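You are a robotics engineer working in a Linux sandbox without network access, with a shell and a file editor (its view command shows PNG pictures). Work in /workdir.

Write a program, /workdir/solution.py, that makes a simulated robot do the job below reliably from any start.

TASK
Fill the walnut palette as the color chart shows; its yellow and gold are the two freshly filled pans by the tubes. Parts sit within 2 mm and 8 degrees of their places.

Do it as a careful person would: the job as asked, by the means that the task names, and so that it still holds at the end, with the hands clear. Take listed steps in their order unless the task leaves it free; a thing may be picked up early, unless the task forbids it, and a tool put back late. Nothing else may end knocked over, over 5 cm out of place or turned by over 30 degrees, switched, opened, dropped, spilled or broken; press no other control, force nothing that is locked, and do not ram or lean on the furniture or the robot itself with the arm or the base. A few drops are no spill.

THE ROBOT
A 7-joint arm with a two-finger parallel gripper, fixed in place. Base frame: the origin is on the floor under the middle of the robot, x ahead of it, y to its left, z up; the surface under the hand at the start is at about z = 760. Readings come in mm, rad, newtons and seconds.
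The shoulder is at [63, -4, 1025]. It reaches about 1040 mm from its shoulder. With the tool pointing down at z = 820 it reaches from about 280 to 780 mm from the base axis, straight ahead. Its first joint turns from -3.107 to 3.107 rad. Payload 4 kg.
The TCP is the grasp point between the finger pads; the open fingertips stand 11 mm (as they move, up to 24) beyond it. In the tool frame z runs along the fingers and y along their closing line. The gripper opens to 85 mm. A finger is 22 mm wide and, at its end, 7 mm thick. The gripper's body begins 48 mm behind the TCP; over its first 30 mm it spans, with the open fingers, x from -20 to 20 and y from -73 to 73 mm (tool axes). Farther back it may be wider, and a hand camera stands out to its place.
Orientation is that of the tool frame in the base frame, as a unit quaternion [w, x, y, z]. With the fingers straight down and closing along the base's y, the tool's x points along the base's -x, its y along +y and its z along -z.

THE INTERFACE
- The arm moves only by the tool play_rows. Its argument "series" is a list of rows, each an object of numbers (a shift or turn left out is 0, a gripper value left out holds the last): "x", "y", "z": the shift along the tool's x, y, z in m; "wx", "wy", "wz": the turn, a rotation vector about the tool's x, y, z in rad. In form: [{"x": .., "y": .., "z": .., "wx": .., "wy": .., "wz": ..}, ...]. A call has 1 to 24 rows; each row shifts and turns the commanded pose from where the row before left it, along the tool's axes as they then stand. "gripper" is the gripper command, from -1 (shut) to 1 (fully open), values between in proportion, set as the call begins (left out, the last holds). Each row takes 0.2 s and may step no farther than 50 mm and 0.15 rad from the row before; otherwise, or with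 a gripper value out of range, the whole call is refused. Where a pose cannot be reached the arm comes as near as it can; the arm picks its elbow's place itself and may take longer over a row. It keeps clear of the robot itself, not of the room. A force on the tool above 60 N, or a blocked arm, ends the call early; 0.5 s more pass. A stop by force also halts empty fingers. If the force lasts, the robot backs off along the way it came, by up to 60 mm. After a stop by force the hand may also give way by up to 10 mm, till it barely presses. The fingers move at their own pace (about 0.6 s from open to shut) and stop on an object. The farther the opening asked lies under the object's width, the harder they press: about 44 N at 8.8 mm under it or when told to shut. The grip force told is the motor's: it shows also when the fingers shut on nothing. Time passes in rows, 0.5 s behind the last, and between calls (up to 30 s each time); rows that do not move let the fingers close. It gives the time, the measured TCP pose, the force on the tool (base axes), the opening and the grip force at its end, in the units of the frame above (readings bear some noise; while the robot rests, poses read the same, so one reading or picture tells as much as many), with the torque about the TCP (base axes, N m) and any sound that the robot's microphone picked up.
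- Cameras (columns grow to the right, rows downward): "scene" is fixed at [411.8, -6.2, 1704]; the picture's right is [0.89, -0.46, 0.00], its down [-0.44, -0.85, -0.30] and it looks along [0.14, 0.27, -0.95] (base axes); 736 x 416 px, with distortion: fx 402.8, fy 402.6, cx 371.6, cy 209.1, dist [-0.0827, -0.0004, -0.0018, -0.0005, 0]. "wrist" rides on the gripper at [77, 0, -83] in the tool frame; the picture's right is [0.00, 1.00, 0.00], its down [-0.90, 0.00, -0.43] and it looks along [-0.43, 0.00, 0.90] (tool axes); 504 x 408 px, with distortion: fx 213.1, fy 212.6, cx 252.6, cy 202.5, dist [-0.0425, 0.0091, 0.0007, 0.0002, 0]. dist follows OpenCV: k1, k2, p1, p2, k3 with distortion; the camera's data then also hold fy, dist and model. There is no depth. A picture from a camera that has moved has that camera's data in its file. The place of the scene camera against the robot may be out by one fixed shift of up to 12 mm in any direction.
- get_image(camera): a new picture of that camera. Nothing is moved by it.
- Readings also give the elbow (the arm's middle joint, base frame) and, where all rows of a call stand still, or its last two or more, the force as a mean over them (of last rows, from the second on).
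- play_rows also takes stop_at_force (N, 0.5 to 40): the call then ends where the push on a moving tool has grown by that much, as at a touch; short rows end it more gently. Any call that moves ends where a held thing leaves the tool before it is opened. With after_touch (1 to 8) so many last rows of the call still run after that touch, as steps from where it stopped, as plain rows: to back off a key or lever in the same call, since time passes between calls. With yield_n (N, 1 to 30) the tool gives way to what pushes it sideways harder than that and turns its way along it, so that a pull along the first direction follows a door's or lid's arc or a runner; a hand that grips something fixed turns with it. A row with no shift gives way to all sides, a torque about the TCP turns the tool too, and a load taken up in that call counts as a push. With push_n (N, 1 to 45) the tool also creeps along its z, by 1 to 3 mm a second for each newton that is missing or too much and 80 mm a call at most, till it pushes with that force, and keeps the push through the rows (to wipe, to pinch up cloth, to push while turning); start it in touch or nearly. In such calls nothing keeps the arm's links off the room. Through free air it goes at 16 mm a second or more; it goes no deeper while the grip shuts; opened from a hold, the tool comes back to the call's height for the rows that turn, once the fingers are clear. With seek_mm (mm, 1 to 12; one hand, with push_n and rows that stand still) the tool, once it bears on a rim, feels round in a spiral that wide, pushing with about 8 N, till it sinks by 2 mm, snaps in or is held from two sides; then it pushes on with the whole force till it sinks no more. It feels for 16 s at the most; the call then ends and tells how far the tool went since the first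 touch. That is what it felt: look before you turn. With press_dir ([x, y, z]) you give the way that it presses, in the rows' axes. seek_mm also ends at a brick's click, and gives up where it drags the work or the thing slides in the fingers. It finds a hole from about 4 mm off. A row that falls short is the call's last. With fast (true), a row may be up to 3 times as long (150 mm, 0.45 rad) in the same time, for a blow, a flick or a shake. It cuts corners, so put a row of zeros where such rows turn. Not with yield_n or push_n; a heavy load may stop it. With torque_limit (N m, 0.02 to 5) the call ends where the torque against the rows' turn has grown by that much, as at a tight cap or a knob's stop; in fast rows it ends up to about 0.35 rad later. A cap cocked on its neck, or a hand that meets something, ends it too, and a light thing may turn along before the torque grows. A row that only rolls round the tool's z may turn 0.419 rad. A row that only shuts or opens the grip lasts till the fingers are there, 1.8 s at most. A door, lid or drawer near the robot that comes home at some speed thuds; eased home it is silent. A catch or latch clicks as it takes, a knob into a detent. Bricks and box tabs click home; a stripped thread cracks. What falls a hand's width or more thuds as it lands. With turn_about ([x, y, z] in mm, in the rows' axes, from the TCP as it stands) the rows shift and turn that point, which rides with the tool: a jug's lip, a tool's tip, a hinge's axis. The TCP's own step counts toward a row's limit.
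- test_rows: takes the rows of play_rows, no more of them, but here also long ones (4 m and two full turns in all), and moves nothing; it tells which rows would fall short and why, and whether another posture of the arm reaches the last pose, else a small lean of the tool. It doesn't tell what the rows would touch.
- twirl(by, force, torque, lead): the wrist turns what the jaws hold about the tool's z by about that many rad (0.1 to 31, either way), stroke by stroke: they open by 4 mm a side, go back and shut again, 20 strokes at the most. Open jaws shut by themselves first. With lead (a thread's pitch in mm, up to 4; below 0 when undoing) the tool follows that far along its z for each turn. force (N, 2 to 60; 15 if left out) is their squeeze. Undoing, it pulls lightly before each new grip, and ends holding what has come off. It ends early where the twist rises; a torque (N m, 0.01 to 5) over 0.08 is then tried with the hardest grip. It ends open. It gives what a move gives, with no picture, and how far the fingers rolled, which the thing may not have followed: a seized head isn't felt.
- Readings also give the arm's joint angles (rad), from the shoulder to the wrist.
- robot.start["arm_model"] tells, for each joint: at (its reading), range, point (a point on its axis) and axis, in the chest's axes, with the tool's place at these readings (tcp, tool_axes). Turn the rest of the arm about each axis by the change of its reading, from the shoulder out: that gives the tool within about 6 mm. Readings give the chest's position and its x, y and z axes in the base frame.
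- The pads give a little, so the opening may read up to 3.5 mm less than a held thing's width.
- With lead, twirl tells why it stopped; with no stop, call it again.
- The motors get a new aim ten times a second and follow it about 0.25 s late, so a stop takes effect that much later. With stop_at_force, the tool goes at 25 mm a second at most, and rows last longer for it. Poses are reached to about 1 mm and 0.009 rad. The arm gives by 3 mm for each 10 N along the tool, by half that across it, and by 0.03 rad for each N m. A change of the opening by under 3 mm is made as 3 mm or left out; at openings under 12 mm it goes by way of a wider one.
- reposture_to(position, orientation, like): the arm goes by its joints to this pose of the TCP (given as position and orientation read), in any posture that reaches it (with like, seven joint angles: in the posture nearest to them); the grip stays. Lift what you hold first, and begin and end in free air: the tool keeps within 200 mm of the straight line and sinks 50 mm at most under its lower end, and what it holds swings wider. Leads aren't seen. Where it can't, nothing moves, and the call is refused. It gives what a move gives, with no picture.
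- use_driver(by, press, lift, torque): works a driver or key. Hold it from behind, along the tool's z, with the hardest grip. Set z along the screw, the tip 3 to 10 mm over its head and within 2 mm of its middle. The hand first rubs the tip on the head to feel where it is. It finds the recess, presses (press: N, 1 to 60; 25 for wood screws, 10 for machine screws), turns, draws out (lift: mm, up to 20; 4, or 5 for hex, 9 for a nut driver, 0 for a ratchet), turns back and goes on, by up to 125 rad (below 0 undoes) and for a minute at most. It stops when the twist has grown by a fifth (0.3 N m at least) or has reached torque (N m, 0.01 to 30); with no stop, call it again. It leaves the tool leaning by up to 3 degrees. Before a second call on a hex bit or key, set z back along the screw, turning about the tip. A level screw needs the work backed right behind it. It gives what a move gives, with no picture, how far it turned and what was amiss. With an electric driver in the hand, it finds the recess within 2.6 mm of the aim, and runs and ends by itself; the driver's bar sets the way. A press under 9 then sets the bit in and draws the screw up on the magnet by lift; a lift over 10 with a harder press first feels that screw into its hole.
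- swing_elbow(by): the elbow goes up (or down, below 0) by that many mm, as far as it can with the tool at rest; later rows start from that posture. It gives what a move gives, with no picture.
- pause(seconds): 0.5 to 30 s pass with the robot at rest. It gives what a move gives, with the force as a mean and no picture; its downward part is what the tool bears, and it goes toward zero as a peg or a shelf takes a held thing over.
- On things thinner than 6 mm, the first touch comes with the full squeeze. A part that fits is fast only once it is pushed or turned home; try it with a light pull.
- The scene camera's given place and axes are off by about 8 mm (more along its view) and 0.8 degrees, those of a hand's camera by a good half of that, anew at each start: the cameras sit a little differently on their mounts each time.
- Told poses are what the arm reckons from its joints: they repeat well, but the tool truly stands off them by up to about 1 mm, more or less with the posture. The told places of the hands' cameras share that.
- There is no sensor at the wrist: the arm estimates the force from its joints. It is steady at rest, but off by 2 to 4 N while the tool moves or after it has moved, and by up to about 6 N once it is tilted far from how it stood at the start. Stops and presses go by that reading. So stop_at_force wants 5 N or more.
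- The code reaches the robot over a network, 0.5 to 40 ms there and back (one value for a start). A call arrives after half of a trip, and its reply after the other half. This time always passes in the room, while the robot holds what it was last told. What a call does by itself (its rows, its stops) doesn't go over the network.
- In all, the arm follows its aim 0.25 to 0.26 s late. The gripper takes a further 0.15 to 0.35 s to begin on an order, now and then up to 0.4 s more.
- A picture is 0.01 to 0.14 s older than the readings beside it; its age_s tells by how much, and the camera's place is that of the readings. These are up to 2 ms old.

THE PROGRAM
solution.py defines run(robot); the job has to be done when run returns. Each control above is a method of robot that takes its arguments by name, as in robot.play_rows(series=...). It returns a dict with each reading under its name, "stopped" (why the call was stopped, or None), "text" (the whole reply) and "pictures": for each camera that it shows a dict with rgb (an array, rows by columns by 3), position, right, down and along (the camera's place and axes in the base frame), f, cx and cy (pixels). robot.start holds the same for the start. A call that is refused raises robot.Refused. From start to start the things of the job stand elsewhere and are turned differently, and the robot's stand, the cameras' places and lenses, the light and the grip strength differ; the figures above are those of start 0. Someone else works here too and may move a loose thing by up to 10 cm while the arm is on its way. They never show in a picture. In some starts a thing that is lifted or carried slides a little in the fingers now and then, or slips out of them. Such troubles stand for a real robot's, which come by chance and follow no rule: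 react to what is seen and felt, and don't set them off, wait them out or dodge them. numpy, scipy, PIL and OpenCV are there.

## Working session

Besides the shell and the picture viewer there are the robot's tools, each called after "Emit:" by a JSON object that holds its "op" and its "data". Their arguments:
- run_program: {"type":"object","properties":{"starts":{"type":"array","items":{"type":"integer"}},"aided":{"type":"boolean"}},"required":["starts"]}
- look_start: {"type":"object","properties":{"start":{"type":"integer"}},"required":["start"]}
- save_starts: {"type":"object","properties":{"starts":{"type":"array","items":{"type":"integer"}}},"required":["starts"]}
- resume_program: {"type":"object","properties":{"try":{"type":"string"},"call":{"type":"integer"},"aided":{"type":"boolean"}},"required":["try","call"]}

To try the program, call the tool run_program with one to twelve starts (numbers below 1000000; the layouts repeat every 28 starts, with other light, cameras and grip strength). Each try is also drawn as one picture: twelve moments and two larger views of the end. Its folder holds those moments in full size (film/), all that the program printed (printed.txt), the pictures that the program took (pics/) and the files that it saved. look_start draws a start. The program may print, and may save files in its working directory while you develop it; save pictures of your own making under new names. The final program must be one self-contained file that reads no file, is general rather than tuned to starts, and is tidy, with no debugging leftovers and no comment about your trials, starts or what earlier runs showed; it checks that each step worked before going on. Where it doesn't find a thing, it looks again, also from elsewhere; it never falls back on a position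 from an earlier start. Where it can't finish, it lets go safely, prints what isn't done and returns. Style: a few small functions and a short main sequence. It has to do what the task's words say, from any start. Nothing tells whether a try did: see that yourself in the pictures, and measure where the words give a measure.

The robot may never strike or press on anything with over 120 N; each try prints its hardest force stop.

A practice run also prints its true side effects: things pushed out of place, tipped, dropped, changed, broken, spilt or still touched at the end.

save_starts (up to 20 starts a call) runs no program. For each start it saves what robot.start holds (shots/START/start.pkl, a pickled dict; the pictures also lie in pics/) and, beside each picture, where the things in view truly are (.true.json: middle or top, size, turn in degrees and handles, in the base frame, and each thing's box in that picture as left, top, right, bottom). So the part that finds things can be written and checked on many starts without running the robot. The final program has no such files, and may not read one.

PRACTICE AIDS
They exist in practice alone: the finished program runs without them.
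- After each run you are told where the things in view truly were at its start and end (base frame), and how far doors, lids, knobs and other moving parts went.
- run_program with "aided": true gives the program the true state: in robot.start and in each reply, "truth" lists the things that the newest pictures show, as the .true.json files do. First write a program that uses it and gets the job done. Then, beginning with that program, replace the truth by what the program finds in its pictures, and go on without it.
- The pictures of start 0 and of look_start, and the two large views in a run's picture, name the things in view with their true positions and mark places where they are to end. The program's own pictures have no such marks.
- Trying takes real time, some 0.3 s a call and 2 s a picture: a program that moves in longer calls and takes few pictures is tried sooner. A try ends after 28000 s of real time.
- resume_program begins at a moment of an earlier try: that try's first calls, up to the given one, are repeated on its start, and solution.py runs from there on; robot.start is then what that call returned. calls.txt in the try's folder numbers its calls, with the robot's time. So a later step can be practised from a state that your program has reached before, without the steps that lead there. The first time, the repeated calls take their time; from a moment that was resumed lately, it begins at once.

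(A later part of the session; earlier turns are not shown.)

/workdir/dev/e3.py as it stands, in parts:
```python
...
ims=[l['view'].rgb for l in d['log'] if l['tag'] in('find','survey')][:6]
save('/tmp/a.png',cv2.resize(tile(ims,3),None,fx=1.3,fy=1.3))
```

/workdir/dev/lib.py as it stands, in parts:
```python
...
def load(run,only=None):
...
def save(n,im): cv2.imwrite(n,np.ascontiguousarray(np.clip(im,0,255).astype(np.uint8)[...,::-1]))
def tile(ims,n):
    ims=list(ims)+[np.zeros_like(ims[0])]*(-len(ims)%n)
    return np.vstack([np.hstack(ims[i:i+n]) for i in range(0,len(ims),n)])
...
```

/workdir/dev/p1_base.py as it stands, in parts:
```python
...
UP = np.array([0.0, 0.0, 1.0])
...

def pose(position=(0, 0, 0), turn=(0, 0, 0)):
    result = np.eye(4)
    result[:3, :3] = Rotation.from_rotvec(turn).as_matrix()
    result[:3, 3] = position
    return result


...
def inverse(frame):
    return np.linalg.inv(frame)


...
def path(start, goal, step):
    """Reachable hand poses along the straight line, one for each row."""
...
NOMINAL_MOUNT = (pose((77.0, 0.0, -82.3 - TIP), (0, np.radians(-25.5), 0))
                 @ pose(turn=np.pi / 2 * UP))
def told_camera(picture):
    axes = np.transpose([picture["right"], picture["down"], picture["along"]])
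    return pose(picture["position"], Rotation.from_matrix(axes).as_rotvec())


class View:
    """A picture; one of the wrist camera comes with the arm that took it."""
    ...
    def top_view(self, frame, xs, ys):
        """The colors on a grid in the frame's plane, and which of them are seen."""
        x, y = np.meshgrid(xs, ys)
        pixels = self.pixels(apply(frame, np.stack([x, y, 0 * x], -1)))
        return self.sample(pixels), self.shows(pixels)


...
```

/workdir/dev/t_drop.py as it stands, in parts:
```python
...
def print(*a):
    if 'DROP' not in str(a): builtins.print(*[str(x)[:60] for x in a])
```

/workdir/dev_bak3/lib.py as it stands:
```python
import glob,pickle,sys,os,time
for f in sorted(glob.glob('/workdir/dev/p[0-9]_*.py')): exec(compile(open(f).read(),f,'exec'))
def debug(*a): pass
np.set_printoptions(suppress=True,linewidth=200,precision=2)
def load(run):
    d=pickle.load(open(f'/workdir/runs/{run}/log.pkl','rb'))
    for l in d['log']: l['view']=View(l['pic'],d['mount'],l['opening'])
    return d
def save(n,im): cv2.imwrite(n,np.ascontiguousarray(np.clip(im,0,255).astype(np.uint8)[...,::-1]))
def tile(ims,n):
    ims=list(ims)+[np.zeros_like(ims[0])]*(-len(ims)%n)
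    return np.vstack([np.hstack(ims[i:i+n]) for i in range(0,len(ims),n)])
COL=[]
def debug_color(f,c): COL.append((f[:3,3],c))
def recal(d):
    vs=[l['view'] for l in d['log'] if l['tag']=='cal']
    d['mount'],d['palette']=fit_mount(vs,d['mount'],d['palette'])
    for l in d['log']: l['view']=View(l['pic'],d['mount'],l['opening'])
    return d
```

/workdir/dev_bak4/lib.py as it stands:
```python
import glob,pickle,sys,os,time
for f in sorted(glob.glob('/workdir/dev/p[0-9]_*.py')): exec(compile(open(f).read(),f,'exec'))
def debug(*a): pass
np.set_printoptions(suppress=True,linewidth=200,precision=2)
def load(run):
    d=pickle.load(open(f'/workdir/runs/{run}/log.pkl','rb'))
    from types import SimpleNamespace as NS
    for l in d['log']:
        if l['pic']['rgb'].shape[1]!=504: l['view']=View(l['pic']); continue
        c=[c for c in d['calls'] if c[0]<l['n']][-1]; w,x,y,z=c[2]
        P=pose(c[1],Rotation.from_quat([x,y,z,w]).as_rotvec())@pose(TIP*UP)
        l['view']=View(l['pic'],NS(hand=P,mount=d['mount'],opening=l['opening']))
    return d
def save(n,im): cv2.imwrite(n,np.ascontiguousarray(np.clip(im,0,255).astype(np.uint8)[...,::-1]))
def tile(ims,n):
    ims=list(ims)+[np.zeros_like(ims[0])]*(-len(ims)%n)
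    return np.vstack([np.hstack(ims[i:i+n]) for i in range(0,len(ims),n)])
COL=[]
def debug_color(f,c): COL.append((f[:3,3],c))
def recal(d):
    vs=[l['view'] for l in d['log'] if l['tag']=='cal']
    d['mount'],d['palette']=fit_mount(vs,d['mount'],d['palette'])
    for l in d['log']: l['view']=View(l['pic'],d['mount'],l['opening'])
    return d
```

Emit:
{"op": "run_program", "data": {"starts": [8402,8406,8412,8414,8415,8418,8423,8427,8400,8401,8403,8404]}}

```text
start 8402: the program ran to its end; ended at 792 s after 575 calls; force stops 0; side effects: none; picture: runs/068_start8402/film.png
truly, at the start (base frame, mm): arylide yellow deep half pan middle [486.0, 370.0, 765.0], turned 159.0 degrees; quinacridone gold half pan middle [592.0, 324.0, 765.0], turned 57.0 degrees; scarlet half pan middle [686.0, 107.0, 768.0], turned -58.0 degrees; rose half pan middle [364.0, 284.0, 771.0], turned 145.0 degrees; violet half pan middle [733.0, 6.0, 771.0], turned 170.0 degrees; cobalt half pan middle [528.0, -42.0, 771.0], turned 145.0 degrees; olive half pan middle [366.0, 366.0, 771.0], turned 54.0 degrees; slate half pan middle [306.0, 182.0, 771.0], turned -172.0 degrees; lemon whole pan middle [692.0, -50.0, 771.0], turned 90.0 degrees; orange whole pan middle [398.0, 335.0, 771.0], turned 42.0 degrees; crimson whole pan middle [611.0, 31.0, 771.0], turned 48.0 degrees; prussian whole pan middle [310.0, 357.0, 770.0], turned 32.0 degrees; turquoise whole pan middle [564.0, -71.0, 771.0], turned 107.0 degrees; emerald whole pan middle [306.0, 243.0, 771.0], turned 51.0 degrees; chestnut whole pan middle [430.0, 303.0, 771.0], turned 36.0 degrees; black whole pan middle [643.0, 0.0, 771.0], turned 54.0 degrees
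truly, at the end (base frame, mm): arylide yellow deep half pan middle [475.0, 265.0, 782.0], turned 46.0 degrees; quinacridone gold half pan middle [491.0, 250.0, 782.0], turned 47.0 degrees; scarlet half pan middle [507.0, 234.0, 782.0], turned -135.0 degrees; rose half pan middle [522.0, 219.0, 782.0], turned 45.0 degrees; violet half pan middle [538.0, 203.0, 782.0], turned 45.0 degrees; cobalt half pan middle [554.0, 188.0, 782.0], turned -134.0 degrees; olive half pan middle [569.0, 172.0, 782.0], turned -135.0 degrees; slate half pan middle [585.0, 157.0, 782.0], turned -134.0 degrees; lemon whole pan middle [447.0, 237.0, 782.0], turned 45.0 degrees; orange whole pan middle [463.0, 221.0, 782.0], turned -134.0 degrees; crimson whole pan middle [478.0, 206.0, 782.0], turned 45.0 degrees; prussian whole pan middle [493.0, 190.0, 782.0], turned -135.0 degrees; turquoise whole pan middle [509.0, 175.0, 782.0], turned 46.0 degrees; emerald whole pan middle [526.0, 159.0, 782.0], turned -134.0 degrees; chestnut whole pan middle [541.0, 143.0, 782.0], turned 46.0 degrees; black whole pan middle [556.0, 128.0, 782.0], turned -135.0 degrees
The palette is filled.

start 8406: the program ran to its end; ended at 728 s after 543 calls; force stops 0; side effects: none; picture: runs/068_start8406/film.png
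truly, at the start (base frame, mm): arylide yellow deep half pan middle [596.0, 66.0, 765.0], turned -36.0 degrees; quinacridone gold half pan middle [598.0, 10.0, 765.0], turned 12.0 degrees; scarlet half pan middle [462.0, -222.0, 771.0], turned -170.0 degrees; rose half pan middle [429.0, 164.0, 771.0], turned 80.0 degrees; violet half pan middle [468.0, -300.0, 771.0], turned -2.0 degrees; cobalt half pan middle [338.0, -210.0, 771.0], turned -2.0 degrees; olive half pan middle [483.0, 236.0, 769.0], turned 143.0 degrees; slate half pan middle [338.0, 110.0, 771.0], turned 2.0 degrees; lemon whole pan middle [379.0, -307.0, 771.0], turned -138.0 degrees; orange whole pan middle [511.0, 174.0, 769.0], turned 24.0 degrees; crimson whole pan middle [404.0, -210.0, 771.0], turned 3.0 degrees; prussian whole pan middle [436.0, 239.0, 769.0], turned 38.0 degrees; turquoise whole pan middle [345.0, -244.0, 771.0], turned 18.0 degrees; emerald whole pan middle [300.0, 159.0, 771.0], turned 96.0 degrees; chestnut whole pan middle [468.0, 110.0, 771.0], turned -9.0 degrees; black whole pan middle [404.0, -255.0, 771.0], turned 9.0 degrees
truly, at the end (base frame, mm): arylide yellow deep half pan middle [475.0, 51.0, 782.0], turned -180.0 degrees; quinacridone gold half pan middle [475.0, 29.0, 782.0], turned -180.0 degrees; scarlet half pan middle [474.0, 6.0, 782.0], turned 180.0 degrees; rose half pan middle [474.0, -15.0, 782.0], turned 0.0 degrees; violet half pan middle [475.0, -37.0, 782.0], turned 0.0 degrees; cobalt half pan middle [474.0, -59.0, 782.0], turned 179.0 degrees; olive half pan middle [474.0, -82.0, 782.0], turned 180.0 degrees; slate half pan middle [474.0, -103.0, 782.0], turned -1.0 degrees; lemon whole pan middle [433.0, 51.0, 782.0], turned 180.0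 degrees; orange whole pan middle [434.0, 29.0, 782.0], turned -180.0 degrees; crimson whole pan middle [434.0, 7.0, 782.0], turned 0.0 degrees; prussian whole pan middle [434.0, -15.0, 782.0], turned 0.0 degrees; turquoise whole pan middle [434.0, -37.0, 782.0], turned -1.0 degrees; emerald whole pan middle [434.0, -59.0, 782.0], turned -180.0 degrees; chestnut whole pan middle [433.0, -81.0, 782.0], turned 0.0 degrees; black whole pan middle [434.0, -104.0, 782.0], turned -180.0 degrees
The palette is filled.

start 8412: the program ran to its end; ended at 865 s after 632 calls; force stops 0; side effects: none; picture: runs/068_start8412/film.png
truly, at the start (base frame, mm): arylide yellow deep half pan middle [564.0, 417.0, 765.0], turned -128.0 degrees; quinacridone gold half pan middle [628.0, 430.0, 765.0], turned 57.0 degrees; scarlet half pan middle [691.0, 183.0, 771.0], turned 46.0 degrees; rose half pan middle [388.0, 395.0, 771.0], turned 42.0 degrees; violet half pan middle [755.0, 119.0, 771.0], turned 43.0 degrees; cobalt half pan middle [584.0, 35.0, 770.0], turned -174.0 degrees; olive half pan middle [402.0, 496.0, 771.0], turned 3.0 degrees; slate half pan middle [349.0, 303.0, 771.0], turned -21.0 degrees; lemon whole pan middle [736.0, 65.0, 771.0], turned -74.0 degrees; orange whole pan middle [433.0, 441.0, 771.0], turned 42.0 degrees; crimson whole pan middle [646.0, 137.0, 771.0], turned 48.0 degrees; prussian whole pan middle [322.0, 429.0, 771.0], turned -6.0 degrees; turquoise whole pan middle [631.0, 59.0, 771.0], turned 37.0 degrees; emerald whole pan middle [341.0, 349.0, 771.0], turned 51.0 degrees; chestnut whole pan middle [465.0, 409.0, 771.0], turned 36.0 degrees; black whole pan middle [678.0, 106.0, 771.0], turned 54.0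 degrees
truly, at the end (base frame, mm): arylide yellow deep half pan middle [511.0, 371.0, 782.0], turned -135.0 degrees; quinacridone gold half pan middle [526.0, 356.0, 782.0], turned -135.0 degrees; scarlet half pan middle [541.0, 340.0, 782.0], turned 45.0 degrees; rose half pan middle [557.0, 325.0, 782.0], turned -135.0 degrees; violet half pan middle [572.0, 309.0, 782.0], turned 44.0 degrees; cobalt half pan middle [589.0, 293.0, 782.0], turned -135.0 degrees; olive half pan middle [604.0, 278.0, 782.0], turned 44.0 degrees; slate half pan middle [620.0, 263.0, 782.0], turned 44.0 degrees; lemon whole pan middle [483.0, 343.0, 782.0], turned -136.0 degrees; orange whole pan middle [498.0, 327.0, 782.0], turned -136.0 degrees; crimson whole pan middle [513.0, 312.0, 782.0], turned 44.0 degrees; prussian whole pan middle [529.0, 296.0, 782.0], turned -136.0 degrees; turquoise whole pan middle [545.0, 281.0, 782.0], turned 43.0 degrees; emerald whole pan middle [560.0, 265.0, 782.0], turned -136.0 degrees; chestnut whole pan middle [576.0, 250.0, 782.0], turned 44.0 degrees; black whole pan middle [591.0, 234.0, 782.0], turned -136.0 degrees
The palette is filled.

start 8414: the program ran to its end; ended at 761 s after 561 calls; force stops 0; side effects: none; picture: runs/068_start8414/film.png
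truly, at the start (base frame, mm): arylide yellow deep half pan middle [415.0, 596.0, 765.0], turned 27.0 degrees; quinacridone gold half pan middle [522.0, 536.0, 765.0], turned 57.0 degrees; scarlet half pan middle [585.0, 289.0, 771.0], turned 46.0 degrees; rose half pan middle [282.0, 501.0, 771.0], turned 42.0 degrees; violet half pan middle [669.0, 261.0, 768.0], turned 141.0 degrees; cobalt half pan middle [493.0, 197.0, 771.0], turned 43.0 degrees; olive half pan middle [295.0, 579.0, 771.0], turned 54.0 degrees; slate half pan middle [254.0, 422.0, 771.0], turned -42.0 degrees; lemon whole pan middle [628.0, 190.0, 771.0], turned -16.0 degrees; orange whole pan middle [372.0, 564.0, 769.0], turned -93.0 degrees; crimson whole pan middle [540.0, 243.0, 771.0], turned 48.0 degrees; prussian whole pan middle [198.0, 536.0, 769.0], turned -151.0 degrees; turquoise whole pan middle [486.0, 141.0, 771.0], turned -84.0 degrees; emerald whole pan middle [206.0, 461.0, 771.0], turned -4.0 degrees; chestnut whole pan middle [382.0, 516.0, 771.0], turned -130.0 degrees; black whole pan middle [572.0, 212.0, 771.0], turned 54.0 degrees
truly, at the end (base frame, mm): arylide yellow deep half pan middle [404.0, 478.0, 782.0], turned -135.0 degrees; quinacridone gold half pan middle [420.0, 462.0, 782.0], turned -134.0 degrees; scarlet half pan middle [436.0, 446.0, 782.0], turned 45.0 degrees; rose half pan middle [452.0, 431.0, 782.0], turned -135.0 degrees; violet half pan middle [467.0, 416.0, 782.0], turned 46.0 degrees; cobalt half pan middle [483.0, 400.0, 782.0], turned -134.0 degrees; olive half pan middle [498.0, 384.0, 782.0], turned 46.0 degrees; slate half pan middle [514.0, 369.0, 782.0], turned 46.0 degrees; lemon whole pan middle [376.0, 449.0, 782.0],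 turned -134.0 degrees; orange whole pan middle [392.0, 433.0, 782.0], turned 46.0 degrees; crimson whole pan middle [407.0, 418.0, 782.0], turned 45.0 degrees; prussian whole pan middle [423.0, 402.0, 782.0], turned 45.0 degrees; turquoise whole pan middle [439.0, 386.0, 782.0], turned -135.0 degrees; emerald whole pan middle [454.0, 372.0, 782.0], turned 45.0 degrees; chestnut whole pan middle [470.0, 356.0, 782.0], turned -135.0 degrees; black whole pan middle [486.0, 340.0, 782.0], turned -135.0 degrees
The palette is filled.

start 8415: the program ran to its end; ended at 917 s after 676 calls; force stops 0; side effects: none; picture: runs/068_start8415/film.png
truly, at the start (base frame, mm): arylide yellow deep half pan middle [564.0, -39.0, 765.0], turned -144.0 degrees; quinacridone gold half pan middle [598.0, -90.0, 765.0], turned 12.0 degrees; scarlet half pan middle [468.0, -310.0, 771.0], turned 1.0 degrees; rose half pan middle [404.0, 55.0, 771.0], turned -3.0 degrees; violet half pan middle [455.0, -434.0, 769.0], turned -85.0 degrees; cobalt half pan middle [349.0, -275.0, 771.0], turned -170.0 degrees; olive half pan middle [497.0, 118.0, 771.0], turned -108.0 degrees; slate half pan middle [338.0, 10.0, 771.0], turned 2.0 degrees; lemon whole pan middle [368.0, -437.0, 769.0], turned 22.0 degrees; orange whole pan middle [468.0, 55.0, 771.0], turned -3.0 degrees; crimson whole pan middle [384.0, -316.0, 771.0], turned -23.0 degrees; prussian whole pan middle [406.0, 125.0, 771.0], turned 66.0 degrees; turquoise whole pan middle [302.0, -398.0, 771.0], turned -56.0 degrees; emerald whole pan middle [308.0, 74.0, 771.0], turned -4.0 degrees; chestnut whole pan middle [506.0, 11.0, 770.0], turned 161.0 degrees; black whole pan middle [404.0, -355.0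, 771.0], turned 9.0 degrees
truly, at the end (base frame, mm): arylide yellow deep half pan middle [474.0, -49.0, 782.0], turned -180.0 degrees; quinacridone gold half pan middle [474.0, -71.0, 782.0], turned -180.0 degrees; scarlet half pan middle [474.0, -93.0, 782.0], turned 0.0 degrees; rose half pan middle [474.0, -115.0, 782.0], turned -180.0 degrees; violet half pan middle [474.0, -137.0, 782.0], turned 180.0 degrees; cobalt half pan middle [474.0, -160.0, 782.0], turned -1.0 degrees; olive half pan middle [473.0, -182.0, 782.0], turned -1.0 degrees; slate half pan middle [474.0, -204.0, 782.0], turned -180.0 degrees; lemon whole pan middle [434.0, -49.0, 782.0], turned -1.0 degrees; orange whole pan middle [434.0, -71.0, 782.0], turned 179.0 degrees; crimson whole pan middle [434.0, -93.0, 782.0], turned 0.0 degrees; prussian whole pan middle [433.0, -115.0, 782.0], turned 0.0 degrees; turquoise whole pan middle [434.0, -138.0, 782.0], turned 0.0 degrees; emerald whole pan middle [434.0, -159.0, 782.0], turned 0.0 degrees; chestnut whole pan middle [434.0, -182.0, 782.0], turned 180.0 degrees; black whole pan middle [433.0, -203.0, 782.0], turned 180.0 degrees
buff: a move fell short (stopped in row 20: the held thing left the tool; the commanded pose is now the measured one)
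violet: the fingers did not close on it
prussian: a move fell short (stopped in row 5: the held thing left the tool; the commanded pose is now the measured one)
The palette is filled.

start 8418: the program ran to its end; ended at 782 s after 571 calls; force stops 0; side effects: none; picture: runs/068_start8418/film.png
truly, at the start (base frame, mm): arylide yellow deep half pan middle [552.0, -59.0, 765.0], turned 128.0 degrees; quinacridone gold half pan middle [598.0, -140.0, 765.0], turned 12.0 degrees; scarlet half pan middle [495.0, -369.0, 771.0], turned 128.0 degrees; rose half pan middle [384.0, -5.0, 771.0], turned -50.0 degrees; violet half pan middle [470.0, -465.0, 771.0], turned 98.0 degrees; cobalt half pan middle [281.0, -378.0, 768.0], turned -70.0 degrees; olive half pan middle [495.0, 53.0, 771.0], turned -80.0 degrees; slate half pan middle [285.0, -28.0, 769.0], turned -179.0 degrees; lemon whole pan middle [376.0, -447.0, 771.0], turned -108.0 degrees; orange whole pan middle [468.0, 5.0, 771.0], turned -3.0 degrees; crimson whole pan middle [419.0, -364.0, 771.0], turned -101.0 degrees; prussian whole pan middle [442.0, 90.0, 769.0], turned -31.0 degrees; turquoise whole pan middle [338.0, -405.0, 771.0], turned -8.0 degrees; emerald whole pan middle [338.0, 5.0, 771.0], turned 6.0 degrees; chestnut whole pan middle [468.0, -40.0, 771.0], turned -9.0 degrees; black whole pan middle [404.0, -405.0, 771.0], turned 9.0 degrees
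truly, at the end (base frame, mm): arylide yellow deep half pan middle [474.0, -99.0, 782.0], turned 0.0 degrees; quinacridone gold half pan middle [474.0, -121.0, 782.0], turned 1.0 degrees; scarlet half pan middle [474.0, -143.0, 782.0], turned 0.0 degrees; rose half pan middle [474.0, -166.0, 782.0], turned 180.0 degrees; violet half pan middle [474.0, -187.0, 782.0], turned 1.0 degrees; cobalt half pan middle [474.0, -209.0, 782.0], turned 0.0 degrees; olive half pan middle [473.0, -232.0, 782.0], turned 1.0 degrees; slate half pan middle [473.0, -253.0, 782.0], turned 1.0 degrees; lemon whole pan middle [433.0, -99.0, 782.0], turned -180.0 degrees; orange whole pan middle [434.0, -121.0, 782.0], turned -180.0 degrees; crimson whole pan middle [433.0, -143.0, 782.0], turned -179.0 degrees; prussian whole pan middle [433.0, -166.0, 782.0], turned -180.0 degrees; turquoise whole pan middle [434.0, -187.0, 782.0], turned 1.0 degrees; emerald whole pan middle [433.0, -209.0, 782.0], turned -180.0 degrees; chestnut whole pan middle [434.0, -231.0, 782.0], turned 0.0 degrees; black whole pan middle [433.0, -253.0, 782.0], turned -180.0 degrees
The palette is filled.

start 8423: the program ran to its end; ended at 821 s after 614 calls; force stops 0; side effects: none; picture: runs/068_start8423/film.png
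truly, at the start (base frame, mm): arylide yellow deep half pan middle [518.0, 342.0, 765.0], turned -8.0 degrees; quinacridone gold half pan middle [522.0, 394.0, 765.0], turned 57.0 degrees; scarlet half pan middle [609.0, 161.0, 771.0], turned 0.0 degrees; rose half pan middle [282.0, 360.0, 771.0], turned 42.0 degrees; violet half pan middle [649.0, 83.0, 771.0], turned 43.0 degrees; cobalt half pan middle [471.0, 78.0, 771.0], turned -123.0 degrees; olive half pan middle [316.0, 468.0, 770.0], turned -72.0 degrees; slate half pan middle [233.0, 234.0, 768.0], turned -76.0 degrees; lemon whole pan middle [614.0, 21.0, 771.0], turned 81.0 degrees; orange whole pan middle [310.0, 402.0, 771.0], turned 151.0 degrees; crimson whole pan middle [540.0, 102.0, 771.0], turned 48.0 degrees; prussian whole pan middle [250.0, 392.0, 771.0], turned 38.0 degrees; turquoise whole pan middle [541.0, 19.0, 771.0], turned -94.0 degrees; emerald whole pan middle [194.0, 308.0, 771.0], turned -58.0 degrees; chestnut whole pan middle [359.0, 373.0, 771.0], turned 36.0 degrees; black whole pan middle [572.0, 70.0, 771.0], turned 54.0 degrees
truly, at the end (base frame, mm): arylide yellow deep half pan middle [405.0, 336.0, 782.0], turned -136.0 degrees; quinacridone gold half pan middle [421.0, 320.0, 782.0], turned -137.0 degrees; scarlet half pan middle [436.0, 305.0, 782.0], turned -134.0 degrees; rose half pan middle [452.0, 289.0, 782.0], turned -136.0 degrees; violet half pan middle [468.0, 273.0, 782.0], turned 45.0 degrees; cobalt half pan middle [483.0, 258.0, 782.0], turned 45.0 degrees; olive half pan middle [499.0, 242.0, 782.0], turned 44.0 degrees; slate half pan middle [514.0, 226.0, 782.0], turned 45.0 degrees; lemon whole pan middle [377.0, 308.0, 782.0], turned 45.0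 degrees; orange whole pan middle [393.0, 292.0, 782.0], turned 44.0 degrees; crimson whole pan middle [408.0, 277.0, 782.0], turned 44.0 degrees; prussian whole pan middle [424.0, 261.0, 782.0], turned -136.0 degrees; turquoise whole pan middle [439.0, 246.0, 782.0], turned -136.0 degrees; emerald whole pan middle [455.0, 229.0, 782.0], turned 44.0 degrees; chestnut whole pan middle [470.0, 214.0, 782.0], turned 44.0 degrees; black whole pan middle [485.0, 199.0, 782.0], turned -136.0 degrees
mint: its outline is not clear
An empty pan is not seen to stand as it did.
The palette is filled.

start 8427: the program ran to its end; ended at 843 s after 625 calls; force stops 0; side effects: none; picture: runs/068_start8427/film.png
truly, at the start (base frame, mm): arylide yellow deep half pan middle [451.0, 391.0, 765.0], turned -137.0 degrees; quinacridone gold half pan middle [451.0, 465.0, 765.0], turned 57.0 degrees; scarlet half pan middle [515.0, 218.0, 771.0], turned 46.0 degrees; rose half pan middle [241.0, 453.0, 771.0], turned -95.0 degrees; violet half pan middle [578.0, 154.0, 771.0], turned 43.0 degrees; cobalt half pan middle [429.0, 148.0, 771.0], turned -11.0 degrees; olive half pan middle [225.0, 508.0, 771.0], turned 54.0 degrees; slate half pan middle [146.0, 321.0, 768.0], turned -68.0 degrees; lemon whole pan middle [554.0, 117.0, 771.0], turned -111.0 degrees; orange whole pan middle [274.0, 512.0, 769.0], turned 138.0 degrees; crimson whole pan middle [469.0, 173.0, 771.0], turned 48.0 degrees; prussian whole pan middle [196.0, 487.0, 771.0], turned 123.0 degrees; turquoise whole pan middle [428.0, 58.0, 771.0], turned 79.0 degrees; emerald whole pan middle [176.0, 405.0, 771.0], turned 56.0 degrees; chestnut whole pan middle [300.0, 451.0,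 771.0], turned -142.0 degrees; black whole pan middle [501.0, 141.0, 771.0], turned 54.0 degrees
truly, at the end (base frame, mm): arylide yellow deep half pan middle [334.0, 407.0, 782.0], turned 45.0 degrees; quinacridone gold half pan middle [350.0, 391.0, 782.0], turned -134.0 degrees; scarlet half pan middle [365.0, 376.0, 782.0], turned 45.0 degrees; rose half pan middle [380.0, 360.0, 782.0], turned -135.0 degrees; violet half pan middle [396.0, 345.0, 782.0], turned 45.0 degrees; cobalt half pan middle [412.0, 330.0, 782.0], turned 45.0 degrees; olive half pan middle [428.0, 313.0, 782.0], turned 45.0 degrees; slate half pan middle [444.0, 298.0, 782.0], turned 45.0 degrees; lemon whole pan middle [305.0, 378.0, 782.0], turned -135.0 degrees; orange whole pan middle [321.0, 362.0, 782.0], turned 45.0 degrees; crimson whole pan middle [337.0, 347.0, 782.0], turned 45.0 degrees; prussian whole pan middle [352.0, 332.0, 782.0], turned 45.0 degrees; turquoise whole pan middle [368.0, 316.0, 782.0], turned 46.0 degrees; emerald whole pan middle [383.0, 300.0, 782.0], turned 45.0 degrees; chestnut whole pan middle [400.0, 285.0, 782.0], turned -135.0 degrees; black whole pan middle [415.0, 270.0, 782.0], turned -134.0 degrees
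mint: the fingers met something on their way down
The palette is filled.

start 8400: the program ran to its end; ended at 661 s after 495 calls; force stops 0; side effects: none; picture: runs/068_start8400/film.png
truly, at the start (base frame, mm): arylide yellow deep half pan middle [545.0, 505.0, 765.0], turned 105.0 degrees; quinacridone gold half pan middle [515.0, 466.0, 765.0], turned 61.0 degrees; scarlet half pan middle [700.0, 229.0, 769.0], turned -119.0 degrees; rose half pan middle [335.0, 410.0, 771.0], turned 125.0 degrees; violet half pan middle [742.0, 139.0, 771.0], turned 20.0 degrees; cobalt half pan middle [583.0, 141.0, 771.0], turned 5.0 degrees; olive half pan middle [360.0, 530.0, 771.0], turned 64.0 degrees; slate half pan middle [348.0, 323.0, 771.0], turned 146.0 degrees; lemon whole pan middle [689.0, 84.0, 771.0], turned -77.0 degrees; orange whole pan middle [398.0, 476.0, 771.0], turned 42.0 degrees; crimson whole pan middle [611.0, 173.0, 771.0], turned 48.0 degrees; prussian whole pan middle [307.0, 474.0, 771.0], turned 38.0 degrees; turquoise whole pan middle [596.0, 94.0, 771.0], turned 37.0 degrees; emerald whole pan middle [303.0, 352.0, 771.0], turned -37.0 degrees; chestnut whole pan middle [430.0, 444.0, 771.0], turned 36.0 degrees; black whole pan middle [643.0, 141.0, 771.0], turned 54.0 degrees
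truly, at the end (base frame, mm): arylide yellow deep half pan middle [475.0, 407.0, 782.0], turned 44.0 degrees; quinacridone gold half pan middle [491.0, 391.0, 782.0], turned 44.0 degrees; scarlet half pan middle [507.0, 376.0, 782.0], turned -135.0 degrees; rose half pan middle [522.0, 360.0, 782.0], turned 45.0 degrees; violet half pan middle [537.0, 345.0, 782.0], turned 45.0 degrees; cobalt half pan middle [553.0, 329.0, 782.0], turned 45.0 degrees; olive half pan middle [570.0, 314.0, 782.0], turned -135.0 degrees; slate half pan middle [584.0, 298.0, 782.0], turned -135.0 degrees; lemon whole pan middle [447.0, 379.0, 782.0], turned -135.0 degrees; orange whole pan middle [463.0, 363.0, 782.0], turned -135.0 degrees; crimson whole pan middle [478.0, 347.0, 782.0], turned 45.0 degrees; prussian whole pan middle [494.0, 332.0, 782.0], turned -136.0 degrees; turquoise whole pan middle [509.0, 316.0, 782.0], turned 44.0 degrees; emerald whole pan middle [525.0, 300.0, 782.0], turned 45.0 degrees; chestnut whole pan middle [541.0, 285.0, 782.0], turned 45.0 degrees; black whole pan middle [556.0, 269.0, 782.0], turned -136.0 degrees
The palette is filled.

start 8401: the program ran to its end; ended at 740 s after 546 calls; force stops 0; side effects: none; picture: runs/068_start8401/film.png
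truly, at the start (base frame, mm): arylide yellow deep half pan middle [474.0, 543.0, 765.0], turned -175.0 degrees; quinacridone gold half pan middle [581.0, 423.0, 765.0], turned -46.0 degrees; scarlet half pan middle [621.0, 253.0, 771.0], turned 46.0 degrees; rose half pan middle [317.0, 466.0, 771.0], turned 42.0 degrees; violet half pan middle [726.0, 174.0, 768.0], turned 76.0 degrees; cobalt half pan middle [467.0, 142.0, 768.0], turned -177.0 degrees; olive half pan middle [321.0, 564.0, 771.0], turned -123.0 degrees; slate half pan middle [311.0, 407.0, 771.0], turned 155.0 degrees; lemon whole pan middle [663.0, 146.0, 771.0], turned -38.0 degrees; orange whole pan middle [363.0, 511.0, 771.0], turned 42.0 degrees; crimson whole pan middle [576.0, 208.0, 771.0], turned 48.0 degrees; prussian whole pan middle [277.0, 504.0, 771.0], turned 27.0 degrees; turquoise whole pan middle [561.0, 130.0, 771.0], turned 37.0 degrees; emerald whole pan middle [235.0, 390.0, 771.0], turned 41.0 degrees; chestnut whole pan middle [428.0, 502.0, 769.0], turned -117.0 degrees; black whole pan middle [607.0, 176.0, 771.0], turned 54.0 degrees
truly, at the end (base frame, mm): arylide yellow deep half pan middle [439.0, 442.0, 782.0], turned 46.0 degrees; quinacridone gold half pan middle [455.0, 426.0, 782.0], turned -134.0 degrees; scarlet half pan middle [471.0, 410.0, 782.0], turned 46.0 degrees; rose half pan middle [486.0, 395.0, 782.0], turned -135.0 degrees; violet half pan middle [502.0, 380.0, 782.0], turned 45.0 degrees; cobalt half pan middle [518.0, 364.0, 782.0], turned -135.0 degrees; olive half pan middle [534.0, 349.0, 782.0], turned -134.0 degrees; slate half pan middle [549.0, 333.0, 782.0], turned -134.0 degrees; lemon whole pan middle [411.0, 413.0, 782.0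], turned -135.0 degrees; orange whole pan middle [426.0, 398.0, 782.0], turned -135.0 degrees; crimson whole pan middle [442.0, 383.0, 782.0], turned 45.0 degrees; prussian whole pan middle [458.0, 367.0, 782.0], turned -134.0 degrees; turquoise whole pan middle [474.0, 351.0, 782.0], turned 45.0 degrees; emerald whole pan middle [490.0, 335.0, 782.0], turned 45.0 degrees; chestnut whole pan middle [505.0, 321.0, 782.0], turned -134.0 degrees; black whole pan middle [521.0, 305.0, 782.0], turned -134.0 degrees
The palette is filled.

start 8403: the program ran to its end; ended at 813 s after 593 calls; force stops 0; side effects: none; picture: runs/068_start8403/film.png
truly, at the start (base frame, mm): arylide yellow deep half pan middle [452.0, 498.0, 765.0], turned 89.0 degrees; quinacridone gold half pan middle [501.0, 424.0, 765.0], turned 13.0 degrees; scarlet half pan middle [550.0, 253.0, 771.0], turned 46.0 degrees; rose half pan middle [209.0, 433.0, 771.0], turned -150.0 degrees; violet half pan middle [618.0, 143.0, 769.0], turned -48.0 degrees; cobalt half pan middle [426.0, 158.0, 771.0], turned -124.0 degrees; olive half pan middle [215.0, 535.0, 771.0], turned -125.0 degrees; slate half pan middle [215.0, 333.0, 769.0], turned 52.0 degrees; lemon whole pan middle [571.0, 116.0, 771.0], turned 18.0 degrees; orange whole pan middle [271.0, 484.0, 771.0], turned 63.0 degrees; crimson whole pan middle [505.0, 208.0, 771.0], turned 48.0 degrees; prussian whole pan middle [167.0, 501.0, 769.0], turned 12.0 degrees; turquoise whole pan middle [507.0, 108.0, 771.0], turned -73.0 degrees; emerald whole pan middle [148.0, 406.0, 771.0], turned -25.0 degrees; chestnut whole pan middle [324.0, 479.0, 771.0], turned 36.0 degrees; black whole pan middle [537.0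, 176.0, 771.0], turned 54.0 degrees
truly, at the end (base frame, mm): arylide yellow deep half pan middle [370.0, 442.0, 782.0], turned 44.0 degrees; quinacridone gold half pan middle [385.0, 426.0, 782.0], turned -135.0 degrees; scarlet half pan middle [401.0, 411.0, 782.0], turned 45.0 degrees; rose half pan middle [416.0, 395.0, 782.0], turned 45.0 degrees; violet half pan middle [431.0, 379.0, 782.0], turned 45.0 degrees; cobalt half pan middle [447.0, 364.0, 782.0], turned 45.0 degrees; olive half pan middle [463.0, 348.0, 782.0], turned -135.0 degrees; slate half pan middle [479.0, 332.0, 782.0], turned 45.0 degrees; lemon whole pan middle [341.0, 414.0, 782.0], turned 45.0 degrees; orange whole pan middle [357.0, 398.0, 782.0], turned -135.0 degrees; crimson whole pan middle [372.0, 382.0, 782.0], turned 45.0 degrees; prussian whole pan middle [388.0, 367.0, 782.0], turned -135.0 degrees; turquoise whole pan middle [403.0, 351.0, 782.0], turned -135.0 degrees; emerald whole pan middle [419.0, 336.0, 782.0], turned 45.0 degrees; chestnut whole pan middle [435.0, 319.0, 782.0], turned 45.0 degrees; black whole pan middle [450.0, 305.0, 782.0], turned -135.0 degrees
The palette is filled.

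start 8404: the program ran to its end; ended at 740 s after 530 calls; force stops 0; side effects: none; picture: runs/068_start8404/film.png
truly, at the start (base frame, mm): arylide yellow deep half pan middle [571.0, 478.0, 765.0], turned 53.0 degrees; quinacridone gold half pan middle [658.0, 406.0, 765.0], turned -8.0 degrees; scarlet half pan middle [727.0, 218.0, 771.0], turned 46.0 degrees; rose half pan middle [389.0, 433.0, 771.0], turned 14.0 degrees; violet half pan middle [802.0, 197.0, 769.0], turned 48.0 degrees; cobalt half pan middle [629.0, 140.0, 771.0], turned 75.0 degrees; olive half pan middle [437.0, 508.0, 771.0], turned 54.0 degrees; slate half pan middle [389.0, 307.0, 771.0], turned 5.0 degrees; lemon whole pan middle [753.0, 82.0, 771.0], turned -147.0 degrees; orange whole pan middle [515.0, 490.0, 769.0], turned 166.0 degrees; crimson whole pan middle [682.0, 173.0, 771.0], turned 48.0 degrees; prussian whole pan middle [370.0, 486.0, 771.0], turned -51.0 degrees; turquoise whole pan middle [636.0, 71.0, 771.0], turned 22.0 degrees; emerald whole pan middle [397.0, 381.0, 771.0], turned -37.0 degrees; chestnut whole pan middle [490.0, 438.0, 771.0], turned 52.0 degrees; black whole pan middle [713.0, 141.0, 771.0], turned 54.0 degrees
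truly, at the end (base frame, mm): arylide yellow deep half pan middle [546.0, 407.0, 782.0], turned 45.0 degrees; quinacridone gold half pan middle [561.0, 391.0, 782.0], turned -135.0 degrees; scarlet half pan middle [578.0, 376.0, 782.0], turned 45.0 degrees; rose half pan middle [593.0, 360.0, 782.0], turned -135.0 degrees; violet half pan middle [608.0, 345.0, 782.0], turned 45.0 degrees; cobalt half pan middle [625.0, 329.0, 782.0], turned -135.0 degrees; olive half pan middle [640.0, 313.0, 782.0], turned -135.0 degrees; slate half pan middle [655.0, 298.0, 782.0], turned 44.0 degrees; lemon whole pan middle [518.0, 378.0, 782.0], turned -135.0 degrees; orange whole pan middle [533.0, 363.0, 782.0], turned 45.0 degrees; crimson whole pan middle [549.0, 347.0, 782.0], turned 44.0 degrees; prussian whole pan middle [565.0, 332.0, 782.0], turned 44.0 degrees; turquoise whole pan middle [580.0, 316.0, 782.0], turned 44.0 degrees; emerald whole pan middle [596.0, 301.0, 782.0], turned 44.0 degrees; chestnut whole pan middle [612.0, 285.0, 782.0], turned -135.0 degrees; black whole pan middle [627.0, 270.0, 782.0], turned -136.0 degrees
The palette is filled.
```

```bash
cd /workdir; cat > /tmp/emp.py <<'E'
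exec(open('/workdir/dev/lib.py').read())
import json
from types import SimpleNamespace as NS
def view(f):
    p=json.load(open(f.replace('.png','.json'))); p['rgb']=cv2.imread(f)[...,::-1]
    return View(p,NS(hand=told_camera(p)@inverse(NOMINAL_MOUNT),mount=NOMINAL_MOUNT,opening=58))
GOLD={2:(592,324),6:(598,10),12:(628,430),14:(522,536),15:(598,-90),18:(598,-140),23:(522,394),27:(451,465)}
ims=[]
for run in sorted(glob.glob(f'/workdir/runs/{sys.argv[1]}_start*')):
    L=int(run.split('start')[-1])%28
    if L not in GOLD: continue
    fs=sorted(glob.glob(run+'/pics/*_wrist.png'),key=lambda s:int(os.path.basename(s).split('_')[0]))
    pos=np.array([json.load(open(f.replace('.png','.json')))['position'] for f in fs])
    same=[k for k in range(len(fs)) if np.linalg.norm(pos[k]-pos[-1])<1.5]
    k0=same[0]; n=0
    last=[k for k in range(len(fs)) if k>k0+3 and np.linalg.norm(pos[k]-pos[k0])<30 and k>len(fs)-12]
    G=pose((*GOLD[L],770),np.radians(57 if L in(2,12,14,23,27) else 12)*UP); g=np.arange(-60,60,0.6)
    col=[view(fs[k]).top_view(G,g,-g)[0] for k in (k0,last[0],last[-1])]
    im=np.ascontiguousarray(np.clip(np.vstack(col),0,255).astype(np.uint8)); cv2.putText(im,run.split('start')[-1]+f' {len(last)}',(3,14),0,0.45,(255,255,0),1); ims.append(im)
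save('/tmp/a.png',tile(ims,min(8,len(ims))))
E
python3 /tmp/emp.py 068
```

```text
Traceback (most recent call last):
  File "/tmp/emp.py", line 18, in <module>
    col=[view(fs[k]).top_view(G,g,-g)[0] for k in (k0,last[0],last[-1])]
                                                      ~~~~^^^
IndexError: list index out of range
```

View /tmp/a.png

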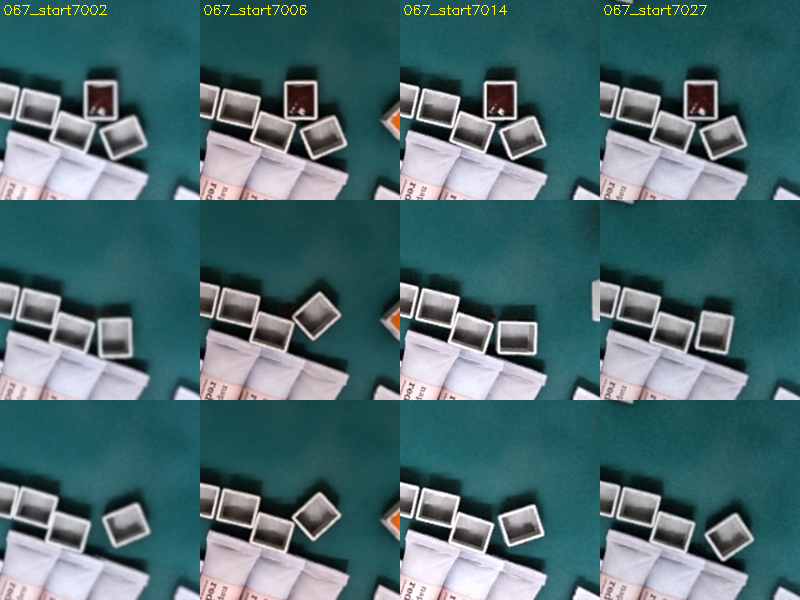

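```bash
cd /workdir; python3 - <<'E'
s=open('/tmp/emp.py').read()
a=s.index("    same=["); b=s.index("    G=pose")
s=s[:a]+"""    near=[k for k in range(len(fs)) if np.linalg.norm(pos[k][:2]-GOLD[L])<45 and abs(pos[k][2]-912)<14]
    last=[k for k in near if k>len(fs)-12]; k0=[k for k in near if np.linalg.norm(pos[k]-pos[last[0]])<2][0]
    print(run,len(fs),near)
"""+s[b:]
open('/tmp/emp.py','w').write(s)
E
rm /tmp/a.png; python3 /tmp/emp.py 068; ls runs/068_start8423/pics | tail -4;  ls runs/068_start8423/pics | wc -l
```

```text
/workdir/runs/068_start8402 140 [126, 138, 139]
/workdir/runs/068_start8406 117 [103, 115, 116]
/workdir/runs/068_start8412 139 [102, 137, 138]
/workdir/runs/068_start8414 123 [108, 120, 121, 122]
/workdir/runs/068_start8415 166 [148, 149, 152, 164, 165]
/workdir/runs/068_start8418 123 [108, 120, 121, 122]
/workdir/runs/068_start8423 144 [122, 123, 126, 138, 139, 140, 141, 142, 143]
/workdir/runs/068_start8427 148 [129, 145, 146, 147]
662_wrist.json
662_wrist.png
664_wrist.json
664_wrist.png
290
```

View /tmp/a.png

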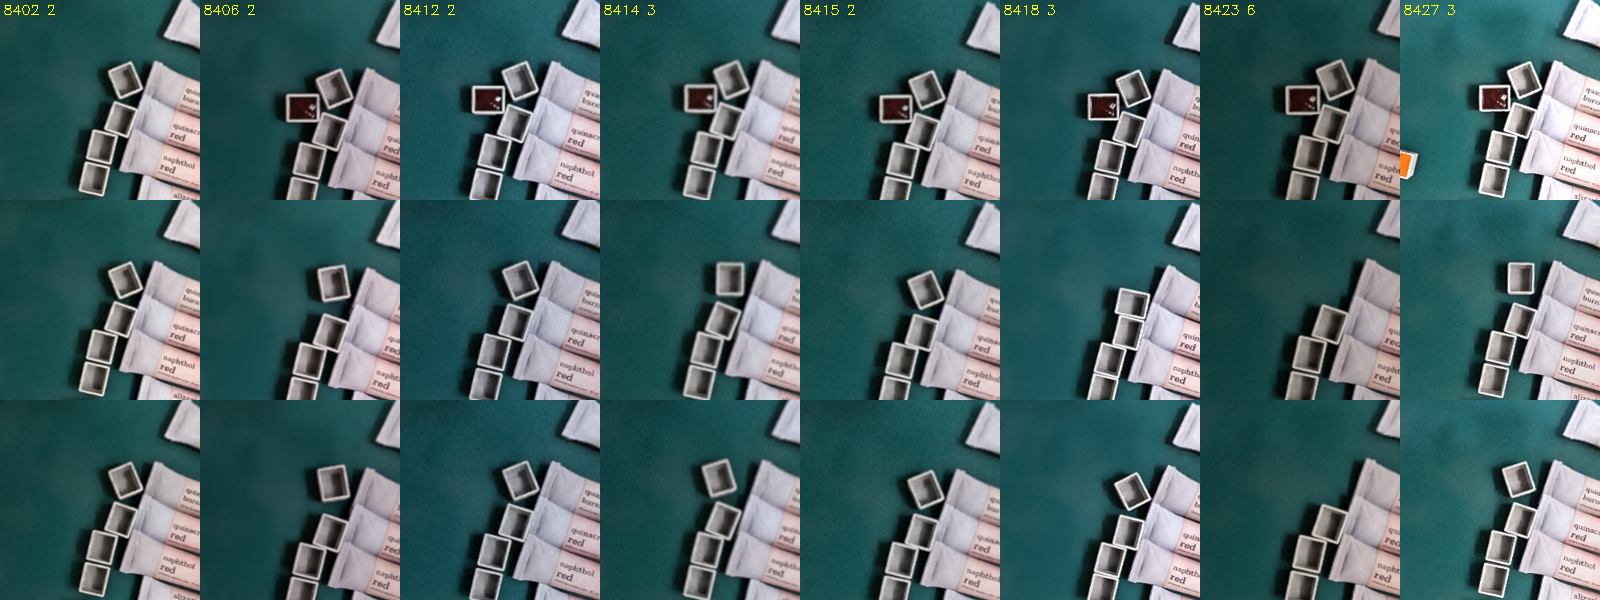

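```bash
cd /workdir; cat > /tmp/seq.py <<'E'
import sys,glob,os,cv2,numpy as np
fs=sorted(glob.glob(f'/workdir/runs/{sys.argv[1]}/pics/*_wrist.png'),key=lambda s:int(os.path.basename(s).split('_')[0]))
ims=[]
for k in map(int,sys.argv[2:]):
    im=cv2.imread(fs[k]); im=np.clip(im*(110/im.mean())**0.7,0,255).astype(np.uint8); cv2.putText(im,f'{k} '+os.path.basename(fs[k]),(5,20),0,0.6,(255,255,255),2); ims.append(im[:330])
ims+=[0*ims[0]]*(-len(ims)%3)
cv2.imwrite('/tmp/a.png',np.vstack([np.hstack(ims[i:i+3]) for i in range(0,len(ims),3)]))
E
python3 /tmp/seq.py 068_start8423 122 123 124 125 126 127 128 129 139
```

```text
(no output)
```

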